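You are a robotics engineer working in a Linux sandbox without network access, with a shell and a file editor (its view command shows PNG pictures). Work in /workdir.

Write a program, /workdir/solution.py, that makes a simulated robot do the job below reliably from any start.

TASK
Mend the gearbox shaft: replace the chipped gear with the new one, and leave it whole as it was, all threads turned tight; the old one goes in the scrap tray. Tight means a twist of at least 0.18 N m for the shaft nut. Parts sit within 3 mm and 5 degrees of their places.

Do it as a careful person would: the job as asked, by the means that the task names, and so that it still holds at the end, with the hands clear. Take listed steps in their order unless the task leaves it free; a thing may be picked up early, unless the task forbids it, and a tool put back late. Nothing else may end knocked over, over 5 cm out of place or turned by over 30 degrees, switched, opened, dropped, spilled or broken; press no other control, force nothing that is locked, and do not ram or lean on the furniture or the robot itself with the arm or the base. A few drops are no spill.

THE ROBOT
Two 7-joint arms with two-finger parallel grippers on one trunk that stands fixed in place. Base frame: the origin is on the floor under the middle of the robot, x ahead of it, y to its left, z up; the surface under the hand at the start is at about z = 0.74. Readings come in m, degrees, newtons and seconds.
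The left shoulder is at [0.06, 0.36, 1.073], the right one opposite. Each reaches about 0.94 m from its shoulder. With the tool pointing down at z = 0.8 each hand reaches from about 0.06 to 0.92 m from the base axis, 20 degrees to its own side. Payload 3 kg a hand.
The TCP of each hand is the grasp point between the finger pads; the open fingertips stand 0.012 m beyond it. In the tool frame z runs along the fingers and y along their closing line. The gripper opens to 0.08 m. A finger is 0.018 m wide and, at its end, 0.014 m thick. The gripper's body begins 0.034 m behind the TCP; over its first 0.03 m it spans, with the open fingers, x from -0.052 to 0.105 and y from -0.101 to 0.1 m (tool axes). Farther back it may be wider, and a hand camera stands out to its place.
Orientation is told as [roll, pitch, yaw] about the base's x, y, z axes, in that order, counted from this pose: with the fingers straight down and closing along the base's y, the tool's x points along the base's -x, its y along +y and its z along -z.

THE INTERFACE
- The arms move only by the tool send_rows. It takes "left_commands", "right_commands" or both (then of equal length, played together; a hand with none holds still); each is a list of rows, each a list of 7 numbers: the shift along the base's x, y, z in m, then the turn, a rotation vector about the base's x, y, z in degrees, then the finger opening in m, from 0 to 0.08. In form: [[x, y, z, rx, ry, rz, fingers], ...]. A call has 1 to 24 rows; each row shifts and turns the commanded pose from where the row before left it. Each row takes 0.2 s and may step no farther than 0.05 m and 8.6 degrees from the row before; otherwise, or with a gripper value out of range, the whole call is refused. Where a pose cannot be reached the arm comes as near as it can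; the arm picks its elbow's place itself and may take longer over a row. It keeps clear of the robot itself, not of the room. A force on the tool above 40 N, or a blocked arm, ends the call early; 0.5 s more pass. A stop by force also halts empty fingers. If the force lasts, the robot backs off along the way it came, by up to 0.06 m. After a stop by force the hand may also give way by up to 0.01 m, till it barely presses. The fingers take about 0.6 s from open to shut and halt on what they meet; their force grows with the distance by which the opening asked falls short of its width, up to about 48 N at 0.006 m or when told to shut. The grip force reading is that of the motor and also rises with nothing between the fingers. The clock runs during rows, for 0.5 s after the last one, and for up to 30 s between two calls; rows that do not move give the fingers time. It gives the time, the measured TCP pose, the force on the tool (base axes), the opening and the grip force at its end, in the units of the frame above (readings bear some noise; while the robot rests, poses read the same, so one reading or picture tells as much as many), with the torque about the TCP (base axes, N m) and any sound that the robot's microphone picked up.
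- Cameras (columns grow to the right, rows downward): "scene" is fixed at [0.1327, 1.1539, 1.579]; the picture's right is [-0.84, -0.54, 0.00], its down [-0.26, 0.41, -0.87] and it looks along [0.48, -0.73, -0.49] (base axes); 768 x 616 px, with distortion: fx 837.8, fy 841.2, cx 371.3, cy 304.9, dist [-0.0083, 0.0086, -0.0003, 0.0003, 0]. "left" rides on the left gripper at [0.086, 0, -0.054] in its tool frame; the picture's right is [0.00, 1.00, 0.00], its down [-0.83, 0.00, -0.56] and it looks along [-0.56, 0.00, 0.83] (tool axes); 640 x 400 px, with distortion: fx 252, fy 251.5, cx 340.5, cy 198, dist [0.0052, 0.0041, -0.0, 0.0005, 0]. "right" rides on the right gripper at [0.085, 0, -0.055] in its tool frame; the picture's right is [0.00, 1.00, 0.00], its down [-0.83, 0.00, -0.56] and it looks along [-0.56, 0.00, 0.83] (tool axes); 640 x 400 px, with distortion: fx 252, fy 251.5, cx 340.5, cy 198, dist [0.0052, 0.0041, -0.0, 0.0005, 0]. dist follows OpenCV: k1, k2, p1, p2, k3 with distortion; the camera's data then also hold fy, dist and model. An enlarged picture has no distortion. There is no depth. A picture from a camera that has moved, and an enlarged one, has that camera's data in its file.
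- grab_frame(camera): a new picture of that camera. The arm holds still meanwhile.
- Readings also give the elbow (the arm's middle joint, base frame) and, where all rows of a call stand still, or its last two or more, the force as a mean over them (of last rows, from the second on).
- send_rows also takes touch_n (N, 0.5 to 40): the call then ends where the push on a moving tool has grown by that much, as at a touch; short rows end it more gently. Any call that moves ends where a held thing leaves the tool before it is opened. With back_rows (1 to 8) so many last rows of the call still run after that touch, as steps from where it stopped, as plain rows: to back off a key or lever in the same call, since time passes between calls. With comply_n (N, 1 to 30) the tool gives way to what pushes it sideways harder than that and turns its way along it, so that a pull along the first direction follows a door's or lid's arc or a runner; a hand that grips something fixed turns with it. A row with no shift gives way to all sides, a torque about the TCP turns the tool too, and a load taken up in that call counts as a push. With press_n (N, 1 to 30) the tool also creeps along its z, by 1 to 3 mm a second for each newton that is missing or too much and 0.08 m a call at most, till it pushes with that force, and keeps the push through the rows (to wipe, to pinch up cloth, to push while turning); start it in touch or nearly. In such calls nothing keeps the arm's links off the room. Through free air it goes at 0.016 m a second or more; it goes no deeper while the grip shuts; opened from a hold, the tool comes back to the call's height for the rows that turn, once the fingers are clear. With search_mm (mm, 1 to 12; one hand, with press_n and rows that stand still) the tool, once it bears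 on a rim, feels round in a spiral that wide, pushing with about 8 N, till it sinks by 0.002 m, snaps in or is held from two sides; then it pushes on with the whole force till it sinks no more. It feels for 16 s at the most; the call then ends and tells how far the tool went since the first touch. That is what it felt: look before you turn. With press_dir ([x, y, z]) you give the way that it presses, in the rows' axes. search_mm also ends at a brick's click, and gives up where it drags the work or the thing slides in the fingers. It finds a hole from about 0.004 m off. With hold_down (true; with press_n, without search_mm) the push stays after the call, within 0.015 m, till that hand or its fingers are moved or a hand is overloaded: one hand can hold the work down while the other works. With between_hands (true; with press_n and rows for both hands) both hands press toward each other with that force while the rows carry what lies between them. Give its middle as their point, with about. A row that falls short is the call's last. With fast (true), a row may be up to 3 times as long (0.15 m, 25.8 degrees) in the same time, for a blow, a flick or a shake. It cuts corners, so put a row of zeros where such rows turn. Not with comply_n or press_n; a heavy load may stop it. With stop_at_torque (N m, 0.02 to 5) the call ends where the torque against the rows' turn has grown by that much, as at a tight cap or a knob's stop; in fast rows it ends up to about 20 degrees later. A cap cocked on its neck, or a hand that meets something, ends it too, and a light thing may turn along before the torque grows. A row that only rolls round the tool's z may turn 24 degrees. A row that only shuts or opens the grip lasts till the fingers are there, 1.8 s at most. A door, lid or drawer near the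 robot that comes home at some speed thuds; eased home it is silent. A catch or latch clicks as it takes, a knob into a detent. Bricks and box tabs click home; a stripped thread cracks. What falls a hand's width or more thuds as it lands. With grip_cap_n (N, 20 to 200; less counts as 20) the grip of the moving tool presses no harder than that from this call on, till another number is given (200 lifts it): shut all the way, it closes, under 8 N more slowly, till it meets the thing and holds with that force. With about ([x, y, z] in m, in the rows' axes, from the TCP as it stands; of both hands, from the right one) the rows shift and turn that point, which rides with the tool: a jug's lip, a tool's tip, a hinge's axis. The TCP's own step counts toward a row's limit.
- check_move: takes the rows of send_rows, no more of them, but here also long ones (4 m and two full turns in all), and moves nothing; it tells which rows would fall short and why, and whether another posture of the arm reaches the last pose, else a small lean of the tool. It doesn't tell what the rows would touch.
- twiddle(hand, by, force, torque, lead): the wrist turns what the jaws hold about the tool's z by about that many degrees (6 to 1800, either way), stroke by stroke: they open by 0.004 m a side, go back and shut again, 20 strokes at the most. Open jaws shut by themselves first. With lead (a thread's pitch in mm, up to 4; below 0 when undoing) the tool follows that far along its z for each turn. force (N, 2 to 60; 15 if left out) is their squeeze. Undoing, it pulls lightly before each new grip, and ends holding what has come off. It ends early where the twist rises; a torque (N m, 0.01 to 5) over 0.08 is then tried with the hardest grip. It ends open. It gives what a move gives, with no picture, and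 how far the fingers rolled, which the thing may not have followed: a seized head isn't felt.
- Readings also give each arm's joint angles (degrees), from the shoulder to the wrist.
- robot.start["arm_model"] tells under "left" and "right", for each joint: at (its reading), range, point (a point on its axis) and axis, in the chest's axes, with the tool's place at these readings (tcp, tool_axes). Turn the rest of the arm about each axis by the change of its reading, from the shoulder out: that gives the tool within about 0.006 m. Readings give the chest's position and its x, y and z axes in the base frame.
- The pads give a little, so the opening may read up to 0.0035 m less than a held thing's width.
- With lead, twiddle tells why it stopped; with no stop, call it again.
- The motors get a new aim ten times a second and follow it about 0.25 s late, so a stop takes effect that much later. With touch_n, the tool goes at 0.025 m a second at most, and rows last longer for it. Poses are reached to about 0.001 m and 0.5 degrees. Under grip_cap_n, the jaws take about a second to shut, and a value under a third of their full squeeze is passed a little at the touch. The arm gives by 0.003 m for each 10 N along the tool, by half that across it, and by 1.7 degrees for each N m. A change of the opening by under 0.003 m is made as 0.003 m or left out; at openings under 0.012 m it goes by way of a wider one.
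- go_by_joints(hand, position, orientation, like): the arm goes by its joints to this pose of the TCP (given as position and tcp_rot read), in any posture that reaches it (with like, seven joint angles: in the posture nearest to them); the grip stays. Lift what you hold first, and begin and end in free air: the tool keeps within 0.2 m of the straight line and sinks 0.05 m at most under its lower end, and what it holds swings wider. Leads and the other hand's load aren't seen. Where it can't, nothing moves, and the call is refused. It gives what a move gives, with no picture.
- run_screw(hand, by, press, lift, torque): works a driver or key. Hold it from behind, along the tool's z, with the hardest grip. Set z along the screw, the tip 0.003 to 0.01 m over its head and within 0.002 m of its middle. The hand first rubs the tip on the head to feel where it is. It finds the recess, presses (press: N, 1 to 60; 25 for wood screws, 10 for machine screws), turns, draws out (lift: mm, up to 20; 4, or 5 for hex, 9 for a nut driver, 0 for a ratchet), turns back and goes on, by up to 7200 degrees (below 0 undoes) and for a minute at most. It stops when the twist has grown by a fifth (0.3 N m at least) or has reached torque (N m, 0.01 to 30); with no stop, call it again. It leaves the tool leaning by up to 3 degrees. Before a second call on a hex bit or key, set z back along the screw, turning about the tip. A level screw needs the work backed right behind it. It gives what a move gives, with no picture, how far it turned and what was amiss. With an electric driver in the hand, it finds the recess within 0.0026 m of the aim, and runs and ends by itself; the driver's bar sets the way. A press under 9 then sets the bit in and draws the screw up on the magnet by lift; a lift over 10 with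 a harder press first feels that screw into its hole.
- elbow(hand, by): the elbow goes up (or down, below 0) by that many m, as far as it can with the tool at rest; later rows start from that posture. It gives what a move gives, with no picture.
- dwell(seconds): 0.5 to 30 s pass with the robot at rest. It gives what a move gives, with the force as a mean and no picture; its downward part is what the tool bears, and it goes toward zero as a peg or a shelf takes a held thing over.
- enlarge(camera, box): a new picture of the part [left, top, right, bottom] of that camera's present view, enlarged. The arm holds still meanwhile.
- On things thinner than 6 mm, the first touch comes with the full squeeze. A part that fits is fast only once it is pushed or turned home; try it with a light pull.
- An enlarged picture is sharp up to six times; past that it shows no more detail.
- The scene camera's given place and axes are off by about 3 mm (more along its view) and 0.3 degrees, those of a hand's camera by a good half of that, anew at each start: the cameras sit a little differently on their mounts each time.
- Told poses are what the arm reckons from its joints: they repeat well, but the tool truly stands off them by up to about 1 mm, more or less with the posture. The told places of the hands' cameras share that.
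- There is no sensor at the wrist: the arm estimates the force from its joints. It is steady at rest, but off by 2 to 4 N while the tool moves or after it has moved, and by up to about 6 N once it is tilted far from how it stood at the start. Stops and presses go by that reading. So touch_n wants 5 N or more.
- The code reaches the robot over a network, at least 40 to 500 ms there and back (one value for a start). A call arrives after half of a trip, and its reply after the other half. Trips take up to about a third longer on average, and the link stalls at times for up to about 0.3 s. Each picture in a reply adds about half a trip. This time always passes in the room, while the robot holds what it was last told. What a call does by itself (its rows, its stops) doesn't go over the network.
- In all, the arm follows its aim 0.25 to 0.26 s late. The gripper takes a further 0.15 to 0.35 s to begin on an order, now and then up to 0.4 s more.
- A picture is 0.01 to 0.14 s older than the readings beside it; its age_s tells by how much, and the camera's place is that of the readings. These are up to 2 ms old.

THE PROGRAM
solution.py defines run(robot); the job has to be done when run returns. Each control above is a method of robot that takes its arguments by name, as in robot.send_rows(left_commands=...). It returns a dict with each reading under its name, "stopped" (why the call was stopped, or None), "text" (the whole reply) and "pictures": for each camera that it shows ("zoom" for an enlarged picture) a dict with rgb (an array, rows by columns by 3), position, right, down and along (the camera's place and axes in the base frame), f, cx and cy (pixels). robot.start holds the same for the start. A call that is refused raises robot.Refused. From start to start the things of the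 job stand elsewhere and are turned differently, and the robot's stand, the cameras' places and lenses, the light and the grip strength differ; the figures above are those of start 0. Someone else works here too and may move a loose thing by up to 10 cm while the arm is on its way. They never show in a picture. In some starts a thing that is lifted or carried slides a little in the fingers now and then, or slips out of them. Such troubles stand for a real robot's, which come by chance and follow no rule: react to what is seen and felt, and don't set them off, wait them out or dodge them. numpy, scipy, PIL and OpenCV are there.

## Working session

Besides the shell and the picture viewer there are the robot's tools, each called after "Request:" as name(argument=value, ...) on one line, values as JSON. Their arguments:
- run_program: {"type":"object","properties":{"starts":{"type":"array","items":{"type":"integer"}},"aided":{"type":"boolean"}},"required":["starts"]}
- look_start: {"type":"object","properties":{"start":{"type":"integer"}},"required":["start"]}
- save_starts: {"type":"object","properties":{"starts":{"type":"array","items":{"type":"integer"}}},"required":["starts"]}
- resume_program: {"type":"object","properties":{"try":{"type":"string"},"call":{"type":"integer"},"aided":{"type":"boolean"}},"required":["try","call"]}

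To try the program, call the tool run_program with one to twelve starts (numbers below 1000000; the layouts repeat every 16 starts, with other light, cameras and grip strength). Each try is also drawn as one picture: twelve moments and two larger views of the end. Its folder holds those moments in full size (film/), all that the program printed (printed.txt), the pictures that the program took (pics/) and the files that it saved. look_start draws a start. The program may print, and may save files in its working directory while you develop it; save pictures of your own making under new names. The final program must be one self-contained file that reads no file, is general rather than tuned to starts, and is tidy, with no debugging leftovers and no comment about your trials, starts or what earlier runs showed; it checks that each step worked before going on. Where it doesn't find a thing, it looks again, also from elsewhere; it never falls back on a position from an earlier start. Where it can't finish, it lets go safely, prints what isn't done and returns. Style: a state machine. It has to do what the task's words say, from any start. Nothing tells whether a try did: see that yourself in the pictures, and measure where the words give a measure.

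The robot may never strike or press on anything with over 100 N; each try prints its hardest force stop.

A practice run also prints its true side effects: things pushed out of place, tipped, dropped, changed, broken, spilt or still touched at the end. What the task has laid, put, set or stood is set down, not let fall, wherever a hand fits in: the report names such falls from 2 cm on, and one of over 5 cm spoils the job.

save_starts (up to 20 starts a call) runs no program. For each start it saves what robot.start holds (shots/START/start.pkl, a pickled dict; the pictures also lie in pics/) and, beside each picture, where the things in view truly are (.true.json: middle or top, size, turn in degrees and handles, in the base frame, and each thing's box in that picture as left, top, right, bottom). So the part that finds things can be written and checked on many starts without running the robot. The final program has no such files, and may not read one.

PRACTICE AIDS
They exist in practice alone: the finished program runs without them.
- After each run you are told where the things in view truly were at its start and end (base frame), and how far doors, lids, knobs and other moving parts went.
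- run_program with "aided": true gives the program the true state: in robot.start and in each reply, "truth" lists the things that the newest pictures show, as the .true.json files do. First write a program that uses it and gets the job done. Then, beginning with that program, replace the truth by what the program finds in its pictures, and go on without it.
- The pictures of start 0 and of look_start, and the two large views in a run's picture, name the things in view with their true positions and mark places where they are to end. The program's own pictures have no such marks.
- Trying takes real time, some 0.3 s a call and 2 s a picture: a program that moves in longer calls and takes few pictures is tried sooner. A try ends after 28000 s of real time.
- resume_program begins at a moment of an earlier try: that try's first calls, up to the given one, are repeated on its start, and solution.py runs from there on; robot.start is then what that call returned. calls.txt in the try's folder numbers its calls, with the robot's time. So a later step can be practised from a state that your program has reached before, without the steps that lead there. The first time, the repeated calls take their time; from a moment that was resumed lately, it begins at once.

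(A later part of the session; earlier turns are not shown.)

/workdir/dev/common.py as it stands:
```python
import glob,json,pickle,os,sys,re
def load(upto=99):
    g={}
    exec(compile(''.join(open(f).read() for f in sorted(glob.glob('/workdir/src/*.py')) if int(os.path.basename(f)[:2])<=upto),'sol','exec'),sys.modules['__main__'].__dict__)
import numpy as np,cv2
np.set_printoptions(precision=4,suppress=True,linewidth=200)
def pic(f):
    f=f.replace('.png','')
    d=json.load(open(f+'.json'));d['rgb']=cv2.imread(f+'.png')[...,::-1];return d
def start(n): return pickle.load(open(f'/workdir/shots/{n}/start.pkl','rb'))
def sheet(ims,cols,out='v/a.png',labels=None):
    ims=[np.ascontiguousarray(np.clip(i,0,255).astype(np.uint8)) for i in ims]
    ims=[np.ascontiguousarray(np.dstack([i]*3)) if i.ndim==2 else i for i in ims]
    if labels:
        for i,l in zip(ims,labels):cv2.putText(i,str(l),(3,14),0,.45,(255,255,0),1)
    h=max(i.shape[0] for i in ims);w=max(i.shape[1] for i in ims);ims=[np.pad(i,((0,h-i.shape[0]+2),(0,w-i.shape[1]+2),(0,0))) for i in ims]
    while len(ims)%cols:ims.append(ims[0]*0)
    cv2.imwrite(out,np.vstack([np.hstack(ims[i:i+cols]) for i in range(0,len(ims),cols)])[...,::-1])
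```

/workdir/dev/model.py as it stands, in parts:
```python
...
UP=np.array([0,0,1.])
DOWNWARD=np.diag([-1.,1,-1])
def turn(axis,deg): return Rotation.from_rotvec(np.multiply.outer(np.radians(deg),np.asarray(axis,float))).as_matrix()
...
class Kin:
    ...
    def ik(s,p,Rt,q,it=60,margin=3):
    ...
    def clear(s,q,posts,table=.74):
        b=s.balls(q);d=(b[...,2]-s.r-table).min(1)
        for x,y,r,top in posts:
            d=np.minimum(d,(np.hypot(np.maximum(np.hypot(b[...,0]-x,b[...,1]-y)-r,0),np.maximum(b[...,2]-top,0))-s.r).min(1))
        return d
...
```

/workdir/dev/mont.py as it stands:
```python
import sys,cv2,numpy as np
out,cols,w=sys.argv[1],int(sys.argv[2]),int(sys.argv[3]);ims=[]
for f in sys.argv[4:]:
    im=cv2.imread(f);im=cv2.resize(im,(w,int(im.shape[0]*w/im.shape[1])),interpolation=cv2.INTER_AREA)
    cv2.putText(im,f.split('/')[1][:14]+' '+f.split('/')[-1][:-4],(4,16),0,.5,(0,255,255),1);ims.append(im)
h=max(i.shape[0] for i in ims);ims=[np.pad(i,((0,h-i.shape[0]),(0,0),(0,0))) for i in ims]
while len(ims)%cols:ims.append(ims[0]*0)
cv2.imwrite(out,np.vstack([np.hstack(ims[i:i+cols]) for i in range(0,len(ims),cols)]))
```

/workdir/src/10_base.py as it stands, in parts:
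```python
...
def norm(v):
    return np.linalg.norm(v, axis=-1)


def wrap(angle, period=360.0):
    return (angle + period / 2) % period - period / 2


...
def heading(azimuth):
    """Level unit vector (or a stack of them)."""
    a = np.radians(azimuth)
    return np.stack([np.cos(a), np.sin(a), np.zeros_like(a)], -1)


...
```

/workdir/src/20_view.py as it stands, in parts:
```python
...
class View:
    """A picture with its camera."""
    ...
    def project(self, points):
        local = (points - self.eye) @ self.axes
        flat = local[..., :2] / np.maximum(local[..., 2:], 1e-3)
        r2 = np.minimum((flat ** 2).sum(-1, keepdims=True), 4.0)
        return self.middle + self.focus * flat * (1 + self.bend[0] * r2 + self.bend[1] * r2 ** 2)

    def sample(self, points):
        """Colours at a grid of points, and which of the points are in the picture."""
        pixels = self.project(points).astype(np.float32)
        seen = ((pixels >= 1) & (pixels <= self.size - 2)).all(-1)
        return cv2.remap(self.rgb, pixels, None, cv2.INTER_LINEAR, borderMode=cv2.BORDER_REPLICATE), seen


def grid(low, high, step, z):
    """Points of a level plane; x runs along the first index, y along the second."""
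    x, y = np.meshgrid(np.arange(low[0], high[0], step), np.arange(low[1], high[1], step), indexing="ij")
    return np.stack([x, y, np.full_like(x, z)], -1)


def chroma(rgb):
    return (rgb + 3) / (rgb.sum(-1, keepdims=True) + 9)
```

View /workdir/v/a.png

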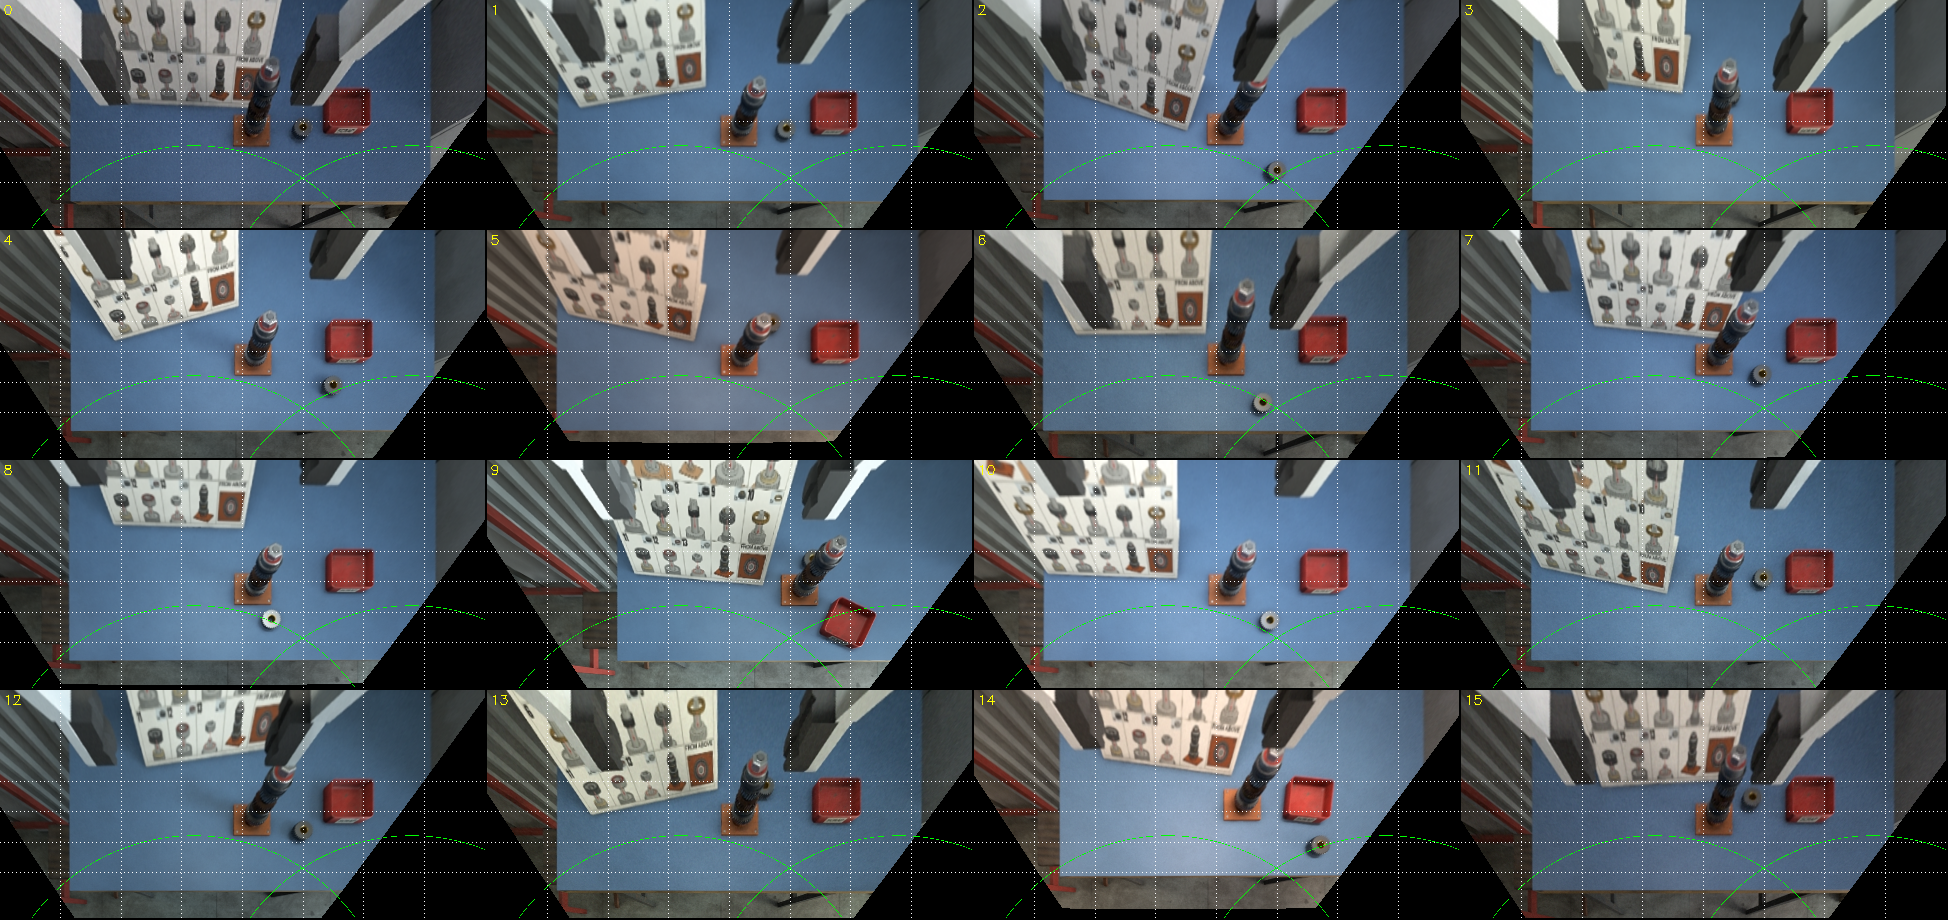

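```bash
cd /workdir; cat > /tmp/t4.py <<'E'
import sys,time;sys.path.insert(0,'dev')
from model import *
np.set_printoptions(precision=3,suppress=True,linewidth=200)
st=pickle.load(open('shots/8/start.pkl','rb'))
K={h:Kin(st,h) for h in('left','right')}
print(K['right'].ax,K['right'].at)
rng=np.random.default_rng(0)
for L,S,G in[(3,(.77,.17),(.875,.119)),(5,(.77,.17),(.882,.073)),(13,(.77,.17),(.864,.095)),(15,(.77,.17),(.825,.054)),(9,(.77,-.03),(.858,-.064))]:
  posts=[(*S,.008,.903),(*S,.012,.887),(*S,.03,.809),(*S,.036,.789)]
  for h,k in K.items():
    d=np.array(G)-k.pt[0][:2];a0=np.degrees(np.arctan2(d[1],d[0]))
    if np.linalg.norm(d)>.89: continue
    for ml in(0,8,16):
      N=4000
      az=a0+rng.uniform(-70,70,N);tilt=rng.uniform(5,50,N);lean=rng.uniform(-ml,ml,N);flip=rng.integers(0,2,N)
      R=turn(UP,az)@turn([1,0,0],lean)@turn([0,1,0],-tilt)@turn(UP,180+180*flip)@DOWNWARD
      P=np.tile([*G,.7615],(N,1))
      q0=np.tile([-a0*k.side,70,0,60,0,40,0],(N,1)).astype(float);q0[:,6]=-180*(1-flip);q0[:,2]=rng.uniform(-60,60,N)
      q,e=k.ik(P,R,q0,it=40,margin=2);c=k.clear(q,posts);c[e>5e-4]=-1
      for i in np.argsort(-c)[:2]:print(L,h,round(np.linalg.norm(d),3),'clear',c[i].round(4),'daz',(az[i]-a0).round(),'tilt',tilt[i].round(),'lean',lean[i].round(),'flip',flip[i],q[i].round())
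E
python /tmp/t4.py
```

```text
[[ 0.     0.     1.   ]
 [-0.348  0.938  0.   ]
 [ 0.135  0.05   0.99 ]
 [-0.427  0.904  0.013]
 [ 0.834  0.399 -0.381]
 [-0.431  0.902  0.   ]
 [-0.     0.    -1.   ]] [ 20.34   8.28   4.97 104.17  -0.76  67.61  25.56]
3 left 0.85 clear 0.0047 daz 29.0 tilt 22.0 lean 0.0 flip 0 [  30.   83.  -30.   40.   21.   42. -150.]
3 left 0.85 clear 0.0039 daz 31.0 tilt 24.0 lean 0.0 flip 0 [  32.   83.  -32.   41.   23.   41. -149.]
3 left 0.85 clear 0.005 daz 25.0 tilt 26.0 lean 3.0 flip 0 [  30.   80.  -26.   46.   13.   36. -151.]
3 left 0.85 clear 0.0043 daz 21.0 tilt 25.0 lean 5.0 flip 0 [  29.   80.  -22.   45.    8.   37. -154.]
3 left 0.85 clear 0.0144 daz 10.0 tilt 22.0 lean 16.0 flip 0 [  29.   84.  -27.   36.    6.   44. -163.]
3 left 0.85 clear 0.0134 daz 16.0 tilt 25.0 lean 16.0 flip 0 [  26.   83.  -17.   36.  -10.   45. -151.]
5 left 0.871 clear 0.0203 daz 19.0 tilt 30.0 lean 0.0 flip 0 [  30.   86.  -24.   37.   15.   32. -158.]
5 left 0.871 clear 0.0192 daz 18.0 tilt 31.0 lean 0.0 flip 0 [  30.   85.  -25.   39.   17.   30. -159.]
5 left 0.871 clear 0.0238 daz 15.0 tilt 31.0 lean 5.0 flip 0 [  29.   86.  -22.   36.    7.   32. -159.]
5 left 0.871 clear 0.0208 daz 13.0 tilt 34.0 lean 3.0 flip 0 [  32.   84.  -26.   44.   19.   25. -167.]
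5 left 0.871 clear 0.0252 daz 7.0 tilt 35.0 lean 9.0 flip 0 [  32.   83.  -26.   46.   13.   22. -169.]
5 left 0.871 clear 0.023 daz 10.0 tilt 36.0 lean 10.0 flip 0 [  32.   83.  -25.   45.    5.   22. -161.]
13 left 0.847 clear 0.0149 daz 20.0 tilt 19.0 lean 0.0 flip 1 [ 30.  82. -26.  40.  23.  44.  17.]
13 left 0.847 clear 0.0146 daz 20.0 tilt 19.0 lean 0.0 flip 0 [  27.   80.  -19.   41.   14.   43. -160.]
13 left 0.847 clear 0.0171 daz 17.0 tilt 21.0 lean 7.0 flip 0 [  32.   83.  -30.   40.   20.   43. -163.]
13 left 0.847 clear 0.0162 daz 4.0 tilt 20.0 lean 7.0 flip 0 [  27.   79.  -16.   45.    8.   39. -175.]
13 left 0.847 clear 0.0247 daz 9.0 tilt 19.0 lean 12.0 flip 0 [  27.   83.  -16.   36.   -1.   46. -165.]
13 left 0.847 clear 0.0237 daz 4.0 tilt 24.0 lean 12.0 flip 0 [  31.   77.  -22.   50.    9.   33. -173.]
15 left 0.824 clear 0.0407 daz -10.0 tilt 10.0 lean 0.0 flip 0 [  26.   77.  -10.   43.   14.   51. -195.]
15 left 0.824 clear 0.0402 daz -11.0 tilt 8.0 lean 0.0 flip 0 [  23.   80.   -4.   36.    6.   56. -193.]
15 left 0.824 clear 0.0471 daz -9.0 tilt 8.0 lean 4.0 flip 0 [  25.   80.   -8.   36.    6.   56. -189.]
15 left 0.824 clear 0.0439 daz -13.0 tilt 9.0 lean 5.0 flip 0 [  28.   77.  -12.   43.   11.   51. -195.]
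15 left 0.824 clear 0.0415 daz -16.0 tilt 8.0 lean 7.0 flip 0 [  23.   77.   -1.   42.   -5.   52. -193.]
15 left 0.824 clear 0.0411 daz -6.0 tilt 11.0 lean 7.0 flip 0 [  23.   74.   -1.   47.   -6.   47. -181.]
15 right 0.87 clear 0.0363 daz 27.0 tilt 33.0 lean 0.0 flip 0 [   9.   93.   51.   36.  -42.   35. -207.]
15 right 0.87 clear 0.0354 daz 26.0 tilt 34.0 lean 0.0 flip 0 [   9.   91.   46.   38.  -37.   32. -207.]
15 right 0.87 clear 0.0361 daz 27.0 tilt 33.0 lean -1.0 flip 0 [   9.   93.   51.   36.  -44.   35. -207.]
15 right 0.87 clear 0.0354 daz 24.0 tilt 34.0 lean 3.0 flip 0 [  10.   90.   43.   38.  -31.   32. -207.]
15 right 0.87 clear 0.034 daz 25.0 tilt 33.0 lean 0.0 flip 0 [  12.   89.   39.   38.  -29.   32. -207.]
15 right 0.87 clear 0.0332 daz 30.0 tilt 31.0 lean -6.0 flip 0 [  11.   90.   43.   38.  -41.   33. -207.]
9 right 0.851 clear 0.006 daz -7.0 tilt 19.0 lean 0.0 flip 0 [  20.   82.    2.   36.   -6.   44. -169.]
9 right 0.851 clear 0.0049 daz -8.0 tilt 19.0 lean 0.0 flip 0 [  27.   81.  -15.   38.   15.   42. -174.]
9 right 0.851 clear 0.009 daz -11.0 tilt 17.0 lean 6.0 flip 0 [  21.   82.   -3.   36.    7.   44. -171.]
9 right 0.851 clear 0.0045 daz -14.0 tilt 21.0 lean 5.0 flip 0 [  23.   78.   -6.   45.    7.   36. -168.]
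9 right 0.851 clear 0.0091 daz -16.0 tilt 17.0 lean 11.0 flip 0 [  20.   81.   -1.   39.   10.   42. -168.]
9 right 0.851 clear 0.0074 daz -9.0 tilt 18.0 lean 13.0 flip 1 [19. 81.  1. 38. 13. 43.  1.]
```

```bash
cd /workdir; python dev/mont.py v/b.png 3 640 $(for i in 172 216 239 259 194 281; do echo runs/010_start8/pics/${i}_zoom.png; done) runs/003_start8/pics/012_zoom.png runs/008_start8/pics/077_zoom.png runs/009_start8/pics/188_zoom.png; grep "  T " runs/010_start8/printed.txt | head -40
```

```text
    T black spacer [0.77, 0.17, 0.922] -90.0 0 [0.915, 0.929]
    T chipped gear [0.769, 0.17, 0.927] -90.0 0 [0.916, 0.939]
    T new gear [0.667, 0.117, 0.751] -2.0 0 [0.74, 0.762]
    T new gear [0.771, 0.17, 0.921] 5.0 0 [0.91, 0.932]
    T new gear [0.77, 0.17, 0.813] 1.0 0 [0.801, 0.824]
    T new gear [0.77, 0.17, 0.813] 1.0 0 [0.801, 0.824]
    T black spacer [0.781, 0.54, 0.747] -61.0 0 [0.74, 0.754]
    T black spacer [0.77, 0.17, 0.916] -90.0 0 [0.909, 0.923]
    T black spacer [0.77, 0.17, 0.831] -90.0 0 [0.824, 0.838]
    T black spacer [0.77, 0.17, 0.831] -90.0 0 [0.824, 0.838]
    T small gear [0.781, 0.36, 0.751] -75.0 0 [0.74, 0.762]
    T small gear [0.77, 0.17, 0.917] -90.0 0 [0.905, 0.928]
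    T small gear [0.77, 0.17, 0.849] -89.0 0 [0.838, 0.86]
    T small gear [0.77, 0.17, 0.849] -90.0 0 [0.838, 0.86]
    T small gear [0.77, 0.17, 0.849] -90.0 0 [0.838, 0.86]
    T synchro hub [0.77, 0.17, 0.795] -90.0 0 [0.786, 0.804]
    T synchro hub [0.86, 0.37, 0.749] -75.0 0 [0.74, 0.758]
    T synchro hub [0.77, 0.17, 0.795] -90.0 0 [0.786, 0.804]
    T synchro hub [0.77, 0.17, 0.917] -91.0 0 [0.908, 0.926]
    T synchro hub [0.77, 0.17, 0.795] -90.0 0 [0.786, 0.804]
    T synchro hub [0.77, 0.17, 0.866] -91.0 0 [0.857, 0.875]
    T synchro hub [0.77, 0.17, 0.795] -90.0 0 [0.786, 0.804]
    T synchro hub [0.77, 0.17, 0.866] -91.0 0 [0.857, 0.875]
    T ball bearing [0.8, 0.449, 0.747] -68.0 0 [0.74, 0.755]
    T ball bearing [0.77, 0.17, 0.918] -90.0 0 [0.91, 0.925]
    T ball bearing [0.77, 0.17, 0.89] -90.0 0 [0.883, 0.898]
    T ball bearing [0.77, 0.17, 0.889] -90.0 1 [0.881, 0.897]
    T ball bearing [0.77, 0.17, 0.889] -90.0 1 [0.881, 0.897]
    T shaft nut [0.769, 0.168, 0.917] 30.0 0 [0.911, 0.924]
    T shaft nut [0.769, 0.168, 0.91] 30.0 0 [0.903, 0.917]
```

View /workdir/v/b.png

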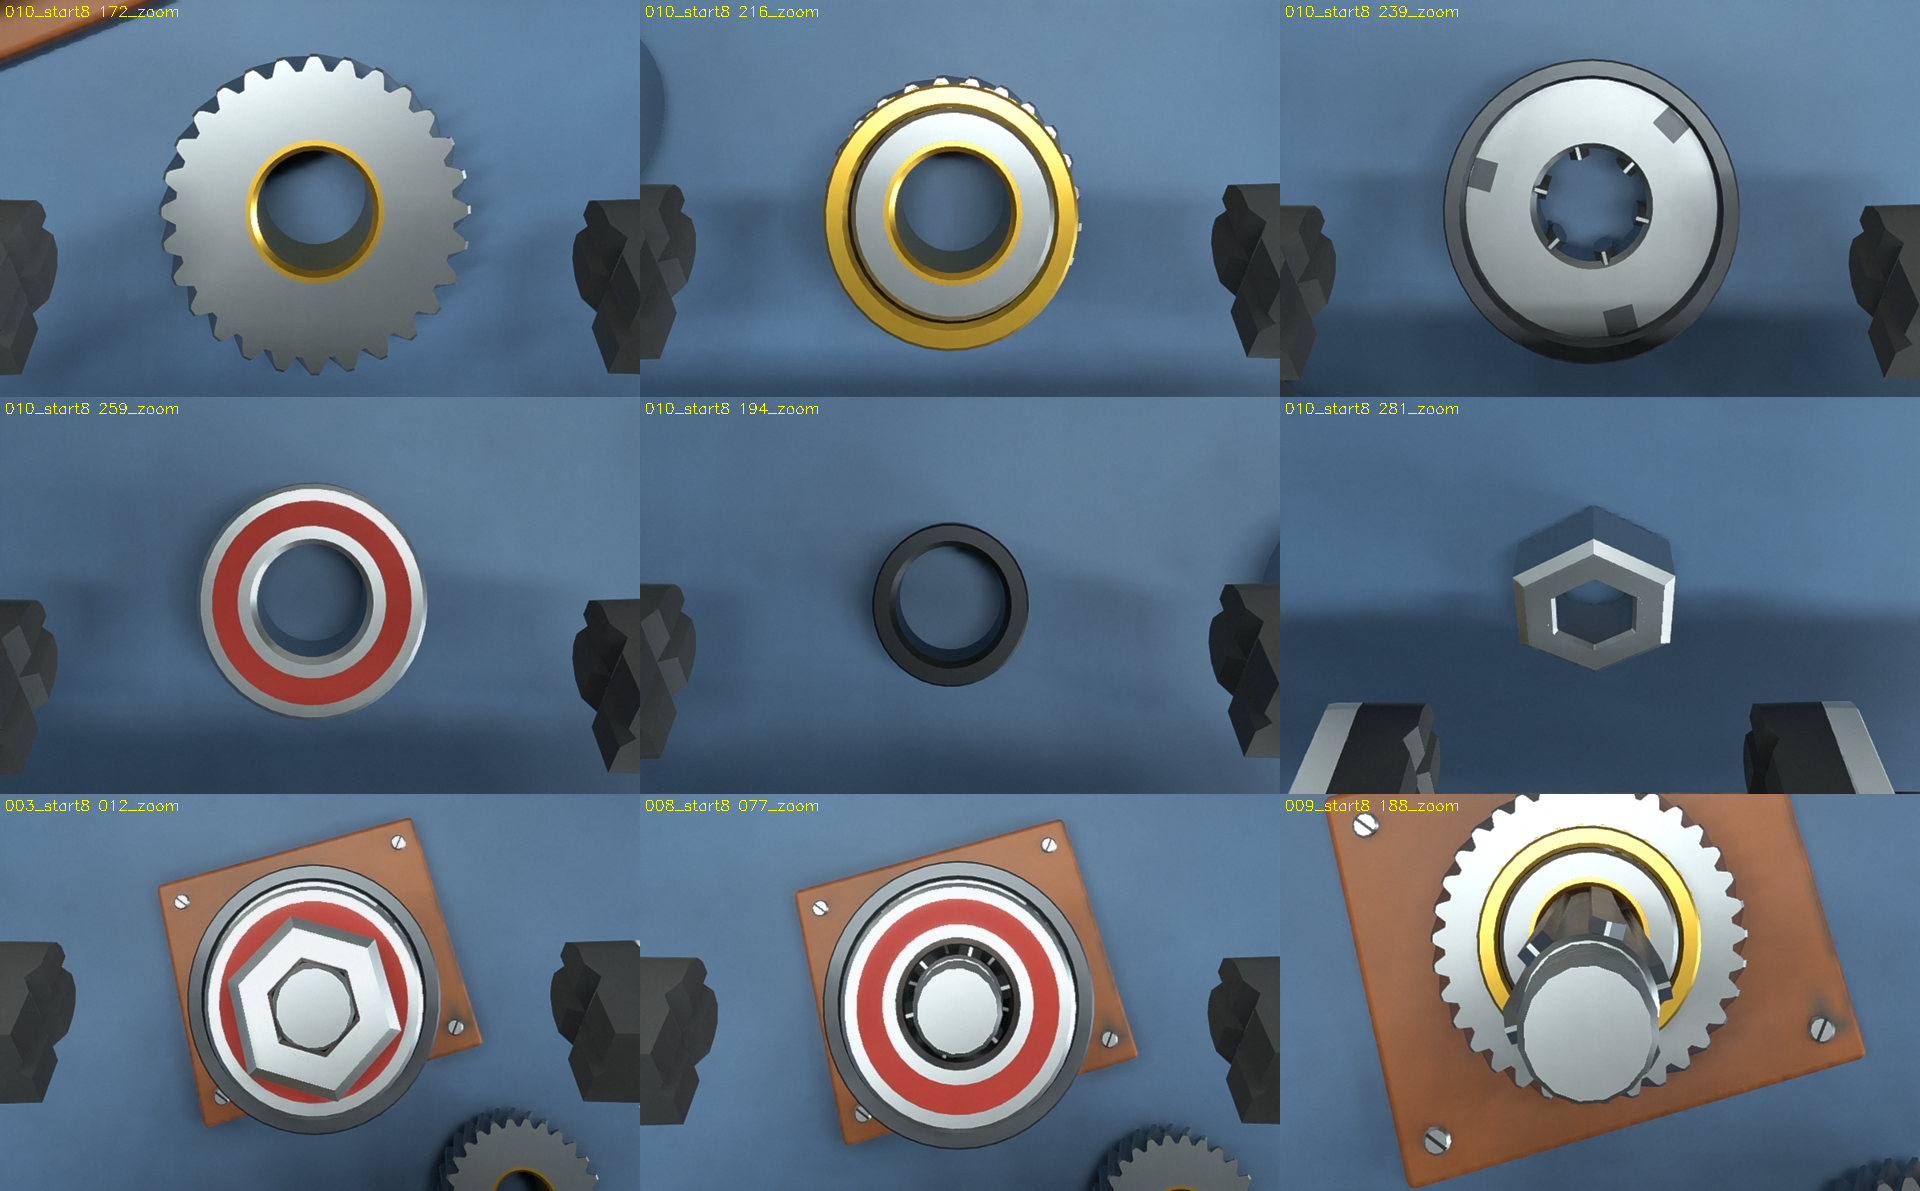

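```bash
cd /workdir; cat > src/22_fit.py <<'E'
def tones(rgb):
    """How red, brassy, blue and light each pixel is."""
    r, g, b = np.moveaxis(chroma(rgb), -1, 0)
    return np.stack([r - g, g - b, b - r, 0.25 * np.log(rgb.mean(-1) + 10)], -1)


@dataclass
class Sighting:
    """Where the middle of a part's top was seen, its turn, and the share of its rims that showed."""
    top: np.ndarray
    yaw: float = 0.0
    support: float = 0.0


def outline(rims, top, yaw, eye):
    """Points and outward normals of the rims as seen from the eye, one row a rim."""
    angles = np.arange(2.5, 360, 5.0)
    points, normals = [], []
    for rim in rims:
        skew = wrap(angles, 60) if rim.hexagon else np.zeros_like(angles)
        normal = heading(yaw + angles - skew)
        point = top - rim.below * UP + heading(yaw + angles) * (rim.radius / np.cos(np.radians(skew)))[:, None]
        wall_shows = rim.wall * ((eye - point) * normal).sum(-1) > 0
        points.append(point - abs(rim.wall) * wall_shows[:, None] * UP)
        normals.append(normal)
    return np.array(points), np.array(normals)


def match_outline(view, rims, top, span, yaws):
    """The best place for the rims within a span of the given top, at its height."""
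    step = 0.0005
    inner, outer = int(span / step), int(0.05 / step)
    half = (inner + outer) * step
    rgb, seen = view.sample(grid(top - half, top + half + step / 2, step, top[2]))
    plan = cv2.GaussianBlur(tones(rgb), (0, 0), 1.2)
    slope = np.stack(np.gradient(plan, axis=(0, 1)), -1) * seen[..., None, None]
    slope /= norm(slope)[..., None] + 0.008
    best = Sighting(top, support=-1.0)
    for yaw in yaws:
        points, normals = outline(rims, top, yaw, view.eye)
        points = view.eye + (points - view.eye) * (top[2] - view.eye[2]) / (points[..., 2:] - view.eye[2])
        cells = np.clip(np.rint((points - top)[..., :2] / step).astype(int) + outer, 0, 2 * outer)
        score = np.zeros((2 * inner + 1, 2 * inner + 1))
        for rim, rim_cells, rim_normals in zip(rims, cells[:, ::2], normals[:, ::2]):
            for (i, j), normal in zip(rim_cells, rim_normals):
                rise = slope[i:i + 2 * inner + 1, j:j + 2 * inner + 1, rim.tone] @ normal[:2]
                score += rise * rim.sign if rim.sign else abs(rise)
        if score.max() > best.support:
            i, j = np.unravel_index(score.argmax(), score.shape)
            best = Sighting(top + np.array([i - inner, j - inner, 0]) * step, yaw, score.max())
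    return best


def fit_outline(view, rims, top, span=0.01, heights=(0.0,), yaw=None):
    """Find a level part near the given top and fit its rims to the edges in the picture."""
    yaws = [yaw] if yaw is not None else np.arange(0, 60, 7.5) if rims[-1].hexagon else [0.0]
    found = max((match_outline(view, rims, top + h * UP, span, yaws) for h in heights), key=lambda s: s.support)
    state = np.r_[found.top, found.yaw / 3000]
    for reach in (0.0014, 0.0008, 0.0006):
        points, normals = outline(rims, state[:3], state[3] * 3000, view.eye)
        offsets = np.arange(-reach - 0.0004, reach + 0.00041, 0.00005)
        marks, strong = [], []
        for rim, point, normal in zip(rims, points, normals):
            rgb, seen = view.sample(point[:, None] + offsets[:, None] * normal[:, None])
            rise = ndimage.gaussian_filter1d(tones(rgb)[..., rim.tone], 3, axis=1, order=1)[:, 8:-8]
            rise = rise * rim.sign if rim.sign else abs(rise)
            marks.append(point + offsets[8 + rise.argmax(1), None] * normal)
            strong.append((rise.max(1) > 0.003) & seen.all(1))
        rays = np.array(marks) - view.eye

        def misses(s, rays=rays, strong=np.array(strong), before=state):
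            points, normals = outline(rims, s[:3], s[3] * 3000, view.eye)
            met = view.eye + rays * (points[..., 2:] - view.eye[2]) / rays[..., 2:]
            return np.r_[((met - points) * normals).sum(-1)[strong], 0.03 * (s - before)] * 1000

        result = optimize.least_squares(misses, state, loss="cauchy", f_scale=reach * 250, x_scale=0.001)
        state = result.x
    return Sighting(state[:3], state[3] * 3000, (abs(result.fun[:-4]) < 0.25).sum() / (72 * len(rims)))


E
cat > src/15_parts.py <<'E'
# ------------------------------------------------------------------------------------- parts

RED, BRASS, BLUE, LIGHT = range(4)


@dataclass(frozen=True)
class Rim:
    """An edge that a part shows from above: outward across it a tone rises (1), falls (-1) or may do either."""
    radius: float
    tone: int
    sign: int
    below: float = 0.0      # under the part's top
    wall: float = 0.0       # depth of a wall of like tone under it: outer above 0, inner below 0
    hexagon: bool = False


E
cat > /tmp/t5.py <<'E'
import sys;sys.path.insert(0,'dev')
from common import *;load()
import time
def P(r,n):return View(pic(glob.glob(f'runs/{r:03d}_*/pics/{n:03d}_zoom.png')[0]))
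S=[.77,.17]
obs=[(3,12,[*S,.887]),(8,77,[*S,.887]),(8,82,[*S,.887]),(10,259,[.8,.449,.755]),(8,93,[.8,.449,.755]),(3,5,[*S,.887]),(5,60,[*S,.887])]
for rad in(.0203,.0205,.0207):
  for r,n,t in obs:
    v=P(r,n);t0=time.time();s=fit_outline(v,[Rim(rad,RED,-1)],np.array(t));print(rad,r,n,((s.top-t)@v.axes*1000).round(2),((s.top-t)*1000).round(2),round(s.support,2),norm(s.top-v.eye).round(3),round(time.time()-t0,2))
E
python /tmp/t5.py
```

```text
0.0203 3 12 [-1.66  1.11 -2.89] [-1.36  2.08  2.49] 0.97 0.143 0.04
0.0203 8 77 [-1.37  1.05 -2.94] [-1.38  1.8   2.55] 1.0 0.137 0.03
0.0203 8 82 [-1.74  0.72 -3.22] [-1.05  2.09  2.91] 1.0 0.104 0.03
0.0203 10 259 [-2.26  0.86 -2.99] [-1.4   2.11  2.9 ] 1.0 0.143 0.06
0.0203 8 93 [-1.96  0.71 -3.31] [-1.78  1.77  3.  ] 1.0 0.104 0.03
0.0203 3 5 [ 4.89 -3.94  8.4 ] [ 3.43 -9.88  0.75] 0.33 0.993 0.03
0.0203 5 60 [-1.55  1.54 -3.39] [1.67 0.23 3.67] 0.89 0.14 0.05
0.0205 3 12 [-1.66  1.63 -1.59] [-1.5   2.12  1.09] 0.97 0.144 0.02
0.0205 8 77 [-1.38  1.52 -1.7 ] [-1.49  1.84  1.23] 1.0 0.138 0.02
0.0205 8 82 [-1.75  1.1  -2.27] [-1.16  2.12  1.89] 1.0 0.105 0.02
0.0205 10 259 [-2.27  1.28 -1.63] [-1.68  2.09  1.5 ] 1.0 0.144 0.02
0.0205 8 93 [-1.96  1.09 -2.35] [-1.9   1.76  1.97] 1.0 0.105 0.02
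0.0205 3 5 [ 5.55 -3.53 16.25] [  8.25 -15.29  -2.38] 0.36 1.0 0.04
0.0205 5 60 [-1.55  1.61 -2.04] [1.25 0.94 2.59] 0.88 0.141 0.04
0.0207 3 12 [-1.66  2.15 -0.27] [-1.64  2.16 -0.31] 0.97 0.146 0.02
0.0207 8 77 [-1.4   1.99 -0.43] [-1.6   1.88 -0.12] 1.0 0.14 0.02
0.0207 8 82 [-1.75  1.48 -1.32] [-1.27  2.15  0.87] 1.0 0.106 0.02
0.0207 10 259 [-2.28  1.7  -0.28] [-1.97  2.07  0.12] 1.0 0.145 0.02
0.0207 8 93 [-1.97  1.48 -1.4 ] [-2.01  1.75  0.96] 1.0 0.106 0.02
0.0207 3 5 [ 6.36 -2.92 26.65] [ 14.66 -22.38  -6.6 ] 0.42 1.011 0.05
0.0207 5 60 [-1.57  1.69 -0.65] [0.84 1.68 1.49] 0.89 0.143 0.03
```

```bash
cd /workdir; cat > /tmp/t6.py <<'E'
import sys;sys.path.insert(0,'dev')
from common import *;load()
import time
def P(r,n):
    v=View(pic(glob.glob(f'runs/{r:03d}_*/pics/{n:03d}_zoom.png')[0]));v.eye=v.eye+v.axes@[.0016,-.00085,.00335];return v
S=[.77,.17]
R=dict(bearing=[Rim(.02025,RED,-1),Rim(.0152,RED,1)],
 new=[Rim(.0133,BRASS,-1)],chip=[Rim(.0133,BRASS,-1)],
 small=[Rim(.0133,BRASS,-1),Rim(.0245,BRASS,-1,.0005,.007)],
 hub=[Rim(.0257,LIGHT,-1,.001,-.002),Rim(.0128,LIGHT,1,.003)],
 spacer=[Rim(.016,LIGHT,1,.0005,.013),Rim(.0116,LIGHT,-1,.001,-.012)],
 nut=[Rim(.0132,LIGHT,0,hexagon=True),Rim(.015,LIGHT,0,.0015,hexagon=True),Rim(.0087,LIGHT,0,hexagon=True)])
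obs=dict(bearing=[(8,77,[*S,.887]),(10,259,[.8,.449,.755]),(10,267,[*S,.925])],
 new=[(10,172,[.667,.117,.762]),(10,180,[.771,.17,.932])],chip=[(10,161,[.769,.17,.9385])],
 small=[(10,216,[.781,.36,.762]),(10,224,[*S,.9277]),(10,233,[*S,.860]),(8,119,[*S,.860])],
 hub=[(10,239,[.86,.37,.758]),(10,247,[*S,.926]),(10,253,[*S,.875]),(8,99,[*S,.875])],
 spacer=[(10,194,[.781,.54,.754]),(10,147,[*S,.929]),(10,202,[*S,.923]),(10,210,[*S,.838])],
 nut=[(3,12,[*S,.901]),(10,281,[.62,.3,.753]),(10,289,[.769,.168,.924]),(10,292,[.769,.168,.9165])])
ims=[]
for k in obs:
  for r,n,t in obs[k]:
    v=P(r,n);t0=time.time();s=fit_outline(v,R[k],np.array(t));print(k,r,n,((s.top-t)*1000).round(2),round(s.yaw,1),round(s.support,2),round(time.time()-t0,2))
    im=v.rgb.copy()
    for u in v.project(outline(R[k],s.top,s.yaw,v.eye)[0]).reshape(-1,2):cv2.circle(im,tuple(np.rint(u).astype(int)),2,(0,255,0),-1)
    ims.append(cv2.resize(im,(384,im.shape[0]//2),interpolation=cv2.INTER_AREA))
    if (r,n,t)==obs[k][0]:
      c=v.eye+(s.top-v.eye)*(t[2]-v.eye[2])/(s.top[2]-v.eye[2])
      rr=np.arange(.006,.033,.00005);an=np.arange(0,360,5.) if k!='nut' else s.yaw+np.arange(6)*60
      T=tones(v.sample(c+heading(an)[:,None]*rr[:,None])[0]);D=ndimage.gaussian_filter1d(T,2,axis=1,order=1);D=D.mean(0) if k!='nut' else abs(D).mean(0)
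      for j in range(4):
        a=abs(D[:,j]);print('    tone',j,[(round(float(rr[i]*1000),2),round(float(D[i,j]*1000),1)) for i in range(1,len(a)-1) if a[i]>max(a[i-1],a[i+1],.002)])
sheet(ims,5)
E
python /tmp/t6.py
```

```text
bearing 8 77 [-0.08 -0.22  0.1 ] -0.0 1.0 0.03
    tone 0 [(11.05, 3.7), (15.25, 31.3), (20.25, -30.4), (27.2, 2.2), (27.9, 3.0)]
    tone 1 [(15.3, 2.2), (20.2, -2.3)]
    tone 2 [(11.05, -4.5), (12.3, 2.7), (15.25, -33.5), (20.25, 32.6), (22.8, 2.4), (27.2, -3.2), (27.9, -4.6), (30.25, 2.8), (31.85, 2.6)]
    tone 3 [(6.6, -5.7), (7.15, -3.0), (7.55, -2.3), (7.95, 6.0), (8.35, -9.2), (9.15, -17.5), (10.1, -3.6), (10.75, -5.9), (11.2, 23.6), (12.5, 35.2), (15.2, -22.5), (20.3, 21.1), (22.75, -20.5), (23.6, -8.3), (24.2, -4.5), (24.95, 9.9), (26.05, -4.5), (26.45, 3.5), (27.3, -2.2), (27.75, -4.7), (28.15, 4.3)]
bearing 10 259 [0.09 0.66 0.14] 0.0 1.0 0.03
bearing 10 267 [ 0.32 -0.07  0.71] 0.0 1.0 0.03
new 10 172 [ 0.15 -0.02  0.94] 0.0 1.0 0.02
    tone 0 [(11.1, 11.9), (11.55, 4.3), (12.35, -6.0), (13.45, -8.1)]
    tone 1 [(11.15, 15.7), (11.95, 7.8), (12.35, -11.4), (12.7, 3.2), (13.4, -19.2)]
    tone 2 [(6.5, -2.5), (11.1, -27.1), (11.95, -10.4), (12.35, 17.4), (12.7, -4.3), (13.4, 27.2), (27.15, 3.4), (29.8, 3.2)]
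    tone 3 [(6.3, -2.7), (9.6, -2.4), (11.3, 12.8), (12.35, 19.3), (13.25, 2.5), (27.05, -5.1), (29.75, -2.8), (30.15, 3.6)]
new 10 180 [-0.05  0.33  1.13] -0.0 1.0 0.02
chip 10 161 [-0.95  0.36 -1.96] -0.0 0.64 0.03
    tone 0 [(12.25, 2.7), (13.0, -4.1), (14.3, 2.1), (26.7, -2.2)]
    tone 1 [(10.7, 3.5), (11.5, 4.0), (12.25, 5.9), (13.0, -12.5), (13.75, -3.9), (14.45, -3.0)]
    tone 2 [(10.8, -3.1), (11.5, -4.9), (12.25, -8.6), (13.0, 16.6), (26.65, 3.9), (27.95, 2.2), (28.95, 2.6), (30.2, 2.2)]
    tone 3 [(11.8, 5.3), (12.55, 3.9), (13.05, 8.1), (14.2, -6.1), (27.75, -4.1), (30.35, 2.6)]
small 10 216 [-0.2   0.4   1.12] -3.7 0.74 0.05
    tone 0 [(11.2, 7.6), (12.5, -6.2), (13.35, -4.6), (18.7, 2.5), (19.6, 6.0), (20.3, 2.5), (20.85, -4.1), (24.6, -10.9)]
    tone 1 [(11.25, 12.6), (12.55, -9.1), (13.4, -12.6), (18.7, 4.8), (19.65, 11.8), (20.35, 7.8), (20.9, -8.3), (24.1, 2.7), (24.6, -24.8)]
    tone 2 [(11.25, -20.1), (12.55, 15.3), (13.4, 17.1), (18.7, -7.3), (19.65, -17.7), (20.35, -10.2), (20.9, 12.4), (24.1, -4.5), (24.6, 35.7)]
    tone 3 [(7.1, -2.7), (11.05, 5.7), (11.5, 5.8), (12.55, 15.7), (18.7, -8.8), (19.45, -15.0), (20.05, 12.4), (20.9, 15.8), (24.2, -14.9), (24.65, 9.7), (25.1, -2.5)]
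small 10 224 [-0.1   0.17  1.07] 4.4 0.92 0.04
small 10 233 [-0.51  0.14  0.89] 0.1 0.66 0.03
small 8 119 [-0.16  0.07  1.14] -0.0 0.72 0.03
hub 10 239 [-0.21  0.65 -0.22] -0.0 0.75 0.03
    tone 0 [(29.4, -6.0)]
    tone 1 [(10.35, 2.4), (29.4, -6.9)]
    tone 2 [(10.3, -4.3), (10.85, -2.1), (26.3, -2.2), (29.4, 12.9), (29.95, 3.6)]
    tone 3 [(9.95, -2.3), (10.35, 3.2), (11.0, 2.2), (11.95, 8.3), (12.65, 10.9), (24.8, -10.1), (25.6, -14.3), (26.3, 19.3), (29.3, -15.2), (29.65, 17.5)]
hub 10 247 [-0.37 -0.21  0.38] 0.0 0.8 0.03
hub 10 253 [ 0.05  0.26 -0.04] -0.3 0.53 0.04
hub 8 99 [ 0.   -0.04  0.06] 0.0 0.55 0.03
spacer 10 194 [-0.47  0.12 -0.15] -1.1 0.79 0.05
    tone 0 [(11.35, 3.9), (12.45, 2.3), (15.7, -8.3), (16.05, 2.3)]
    tone 1 [(11.45, 5.3), (15.7, -9.3)]
    tone 2 [(8.9, 2.5), (11.4, -9.2), (12.45, -3.2), (15.7, 17.6), (16.05, -3.5)]
    tone 3 [(8.9, -5.2), (10.2, -2.6), (10.45, -2.6), (11.2, -8.1), (12.45, 19.7), (15.65, -14.3), (16.05, 25.7)]
spacer 10 147 [-0.08 -0.06  0.48] 0.0 0.85 0.04
spacer 10 202 [-0.04 -0.09  0.51] -0.0 0.96 0.04
spacer 10 210 [-0.57  0.04 -2.09] -4.5 0.49 0.05
nut 3 12 [-0.    0.06  0.55] 30.1 0.44 0.06
    tone 0 [(7.6, 3.2), (15.15, 26.3), (16.8, 7.6), (17.2, 8.1), (17.65, 7.2), (18.6, 6.7), (19.15, 5.3), (19.65, 4.9), (21.85, 2.3), (23.55, 3.6), (24.85, 4.5), (26.1, 2.2), (26.95, 2.8), (29.65, 2.4)]
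    tone 1 [(21.9, 2.6), (24.85, 3.0)]
    tone 2 [(7.6, 4.1), (8.0, 2.6), (13.3, 2.5), (15.15, 28.1), (16.8, 8.5), (17.2, 8.4), (17.65, 7.7), (18.6, 7.1), (19.15, 5.8), (19.65, 5.5), (21.9, 4.8), (22.55, 3.5), (23.55, 5.4), (24.0, 2.8), (24.2, 2.2), (24.85, 7.5), (26.1, 3.6), (26.95, 4.2), (29.6, 3.9)]
    tone 3 [(7.4, 18.1), (8.05, 37.1), (13.2, 18.8), (15.1, 8.6), (16.85, 4.0), (17.25, 3.7), (17.75, 5.3), (18.65, 4.9), (19.1, 7.8), (19.4, 5.6), (20.0, 7.5), (20.7, 5.9), (21.05, 6.0), (21.8, 13.7), (22.15, 10.2), (22.75, 14.6), (23.5, 12.9), (23.7, 15.0), (24.3, 8.4), (26.0, 5.6), (26.35, 3.9), (26.8, 5.8), (27.2, 4.6)]
nut 10 281 [-0.23 -0.36  0.01] 30.1 0.49 0.05
nut 10 289 [ 3.15  4.11 -2.07] 30.0 0.31 0.07
nut 10 292 [ 3.63  3.77 -1.61] 29.5 0.33 0.08
```

View /workdir/v/a.png

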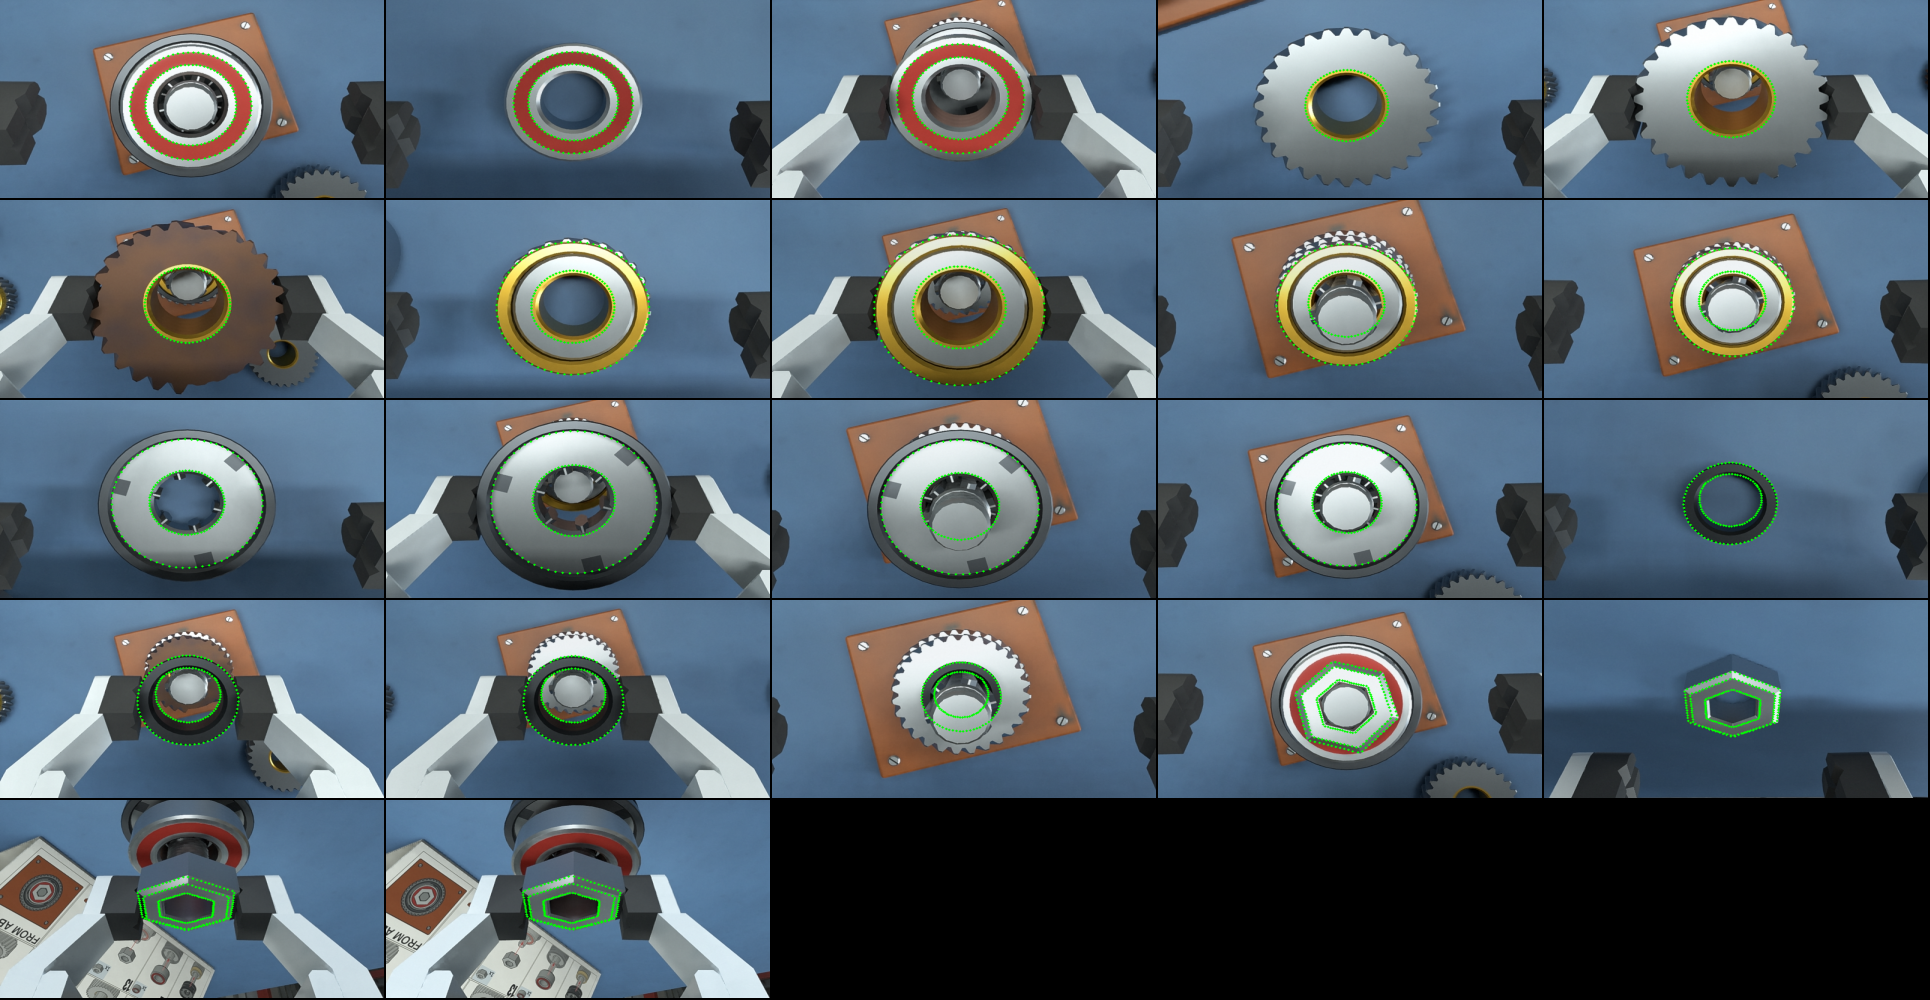

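```bash
cd /workdir; sed -i 's/new=\[Rim(.0133,BRASS,-1)\],chip=\[Rim(.0133,BRASS,-1)\]/new=[Rim(.01338,BRASS,-1)],chip=[Rim(.01338,BRASS,-1)]/; s/small=\[Rim(.0133,BRASS,-1),Rim(.0245/small=[Rim(.01338,BRASS,-1),Rim(.02465/; s/Rim(.0087,LIGHT/Rim(.00805,LIGHT/; s/Rim(.015,LIGHT,0,.0015,/Rim(.015,LIGHT,0,.0012,/; s/Rim(.0128,LIGHT/Rim(.0129,LIGHT/' /tmp/t6.py; python /tmp/t6.py | grep -v tone;  python dev/mont.py v/b.png 2 768 runs/010_start8/pics/{161,289}_zoom.png
```

```text
bearing 8 77 [-0.08 -0.22  0.1 ] -0.0 1.0 0.04
bearing 10 259 [0.09 0.66 0.14] 0.0 1.0 0.03
bearing 10 267 [ 0.32 -0.07  0.71] 0.0 1.0 0.03
new 10 172 [0.01 0.03 0.17] -0.0 1.0 0.02
new 10 180 [-0.2   0.37  0.57] -0.0 1.0 0.03
chip 10 161 [-1.08  0.38 -2.55] -0.0 0.62 0.03
small 10 216 [-0.3   0.35  0.31] -0.1 0.83 0.04
small 10 224 [-0.22  0.2   0.51] 1.5 0.92 0.04
small 10 233 [-0.63  0.17 -0.11] -0.0 0.65 0.03
small 8 119 [-0.23  0.09  0.16] 0.0 0.71 0.03
hub 10 239 [-0.21  0.65 -0.17] -0.0 0.51 0.03
hub 10 247 [-0.36 -0.22  0.42] 0.0 0.51 0.03
hub 10 253 [-0.08  0.3  -0.32] 0.3 0.51 0.04
hub 8 99 [ 0.01 -0.05  0.1 ] 0.0 0.49 0.03
spacer 10 194 [-0.47  0.12 -0.15] -1.1 0.79 0.05
spacer 10 147 [-0.08 -0.06  0.48] 0.0 0.85 0.04
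spacer 10 202 [-0.04 -0.09  0.51] -0.0 0.96 0.04
spacer 10 210 [-0.57  0.04 -2.09] -4.5 0.49 0.06
nut 3 12 [0.04 0.04 0.78] 30.2 0.88 0.05
nut 10 281 [ 0.02 -0.38  0.24] 30.2 0.57 0.06
nut 10 289 [0.58 1.12 0.48] 29.8 0.57 0.05
nut 10 292 [1.25 1.25 0.57] 29.9 0.55 0.05
```

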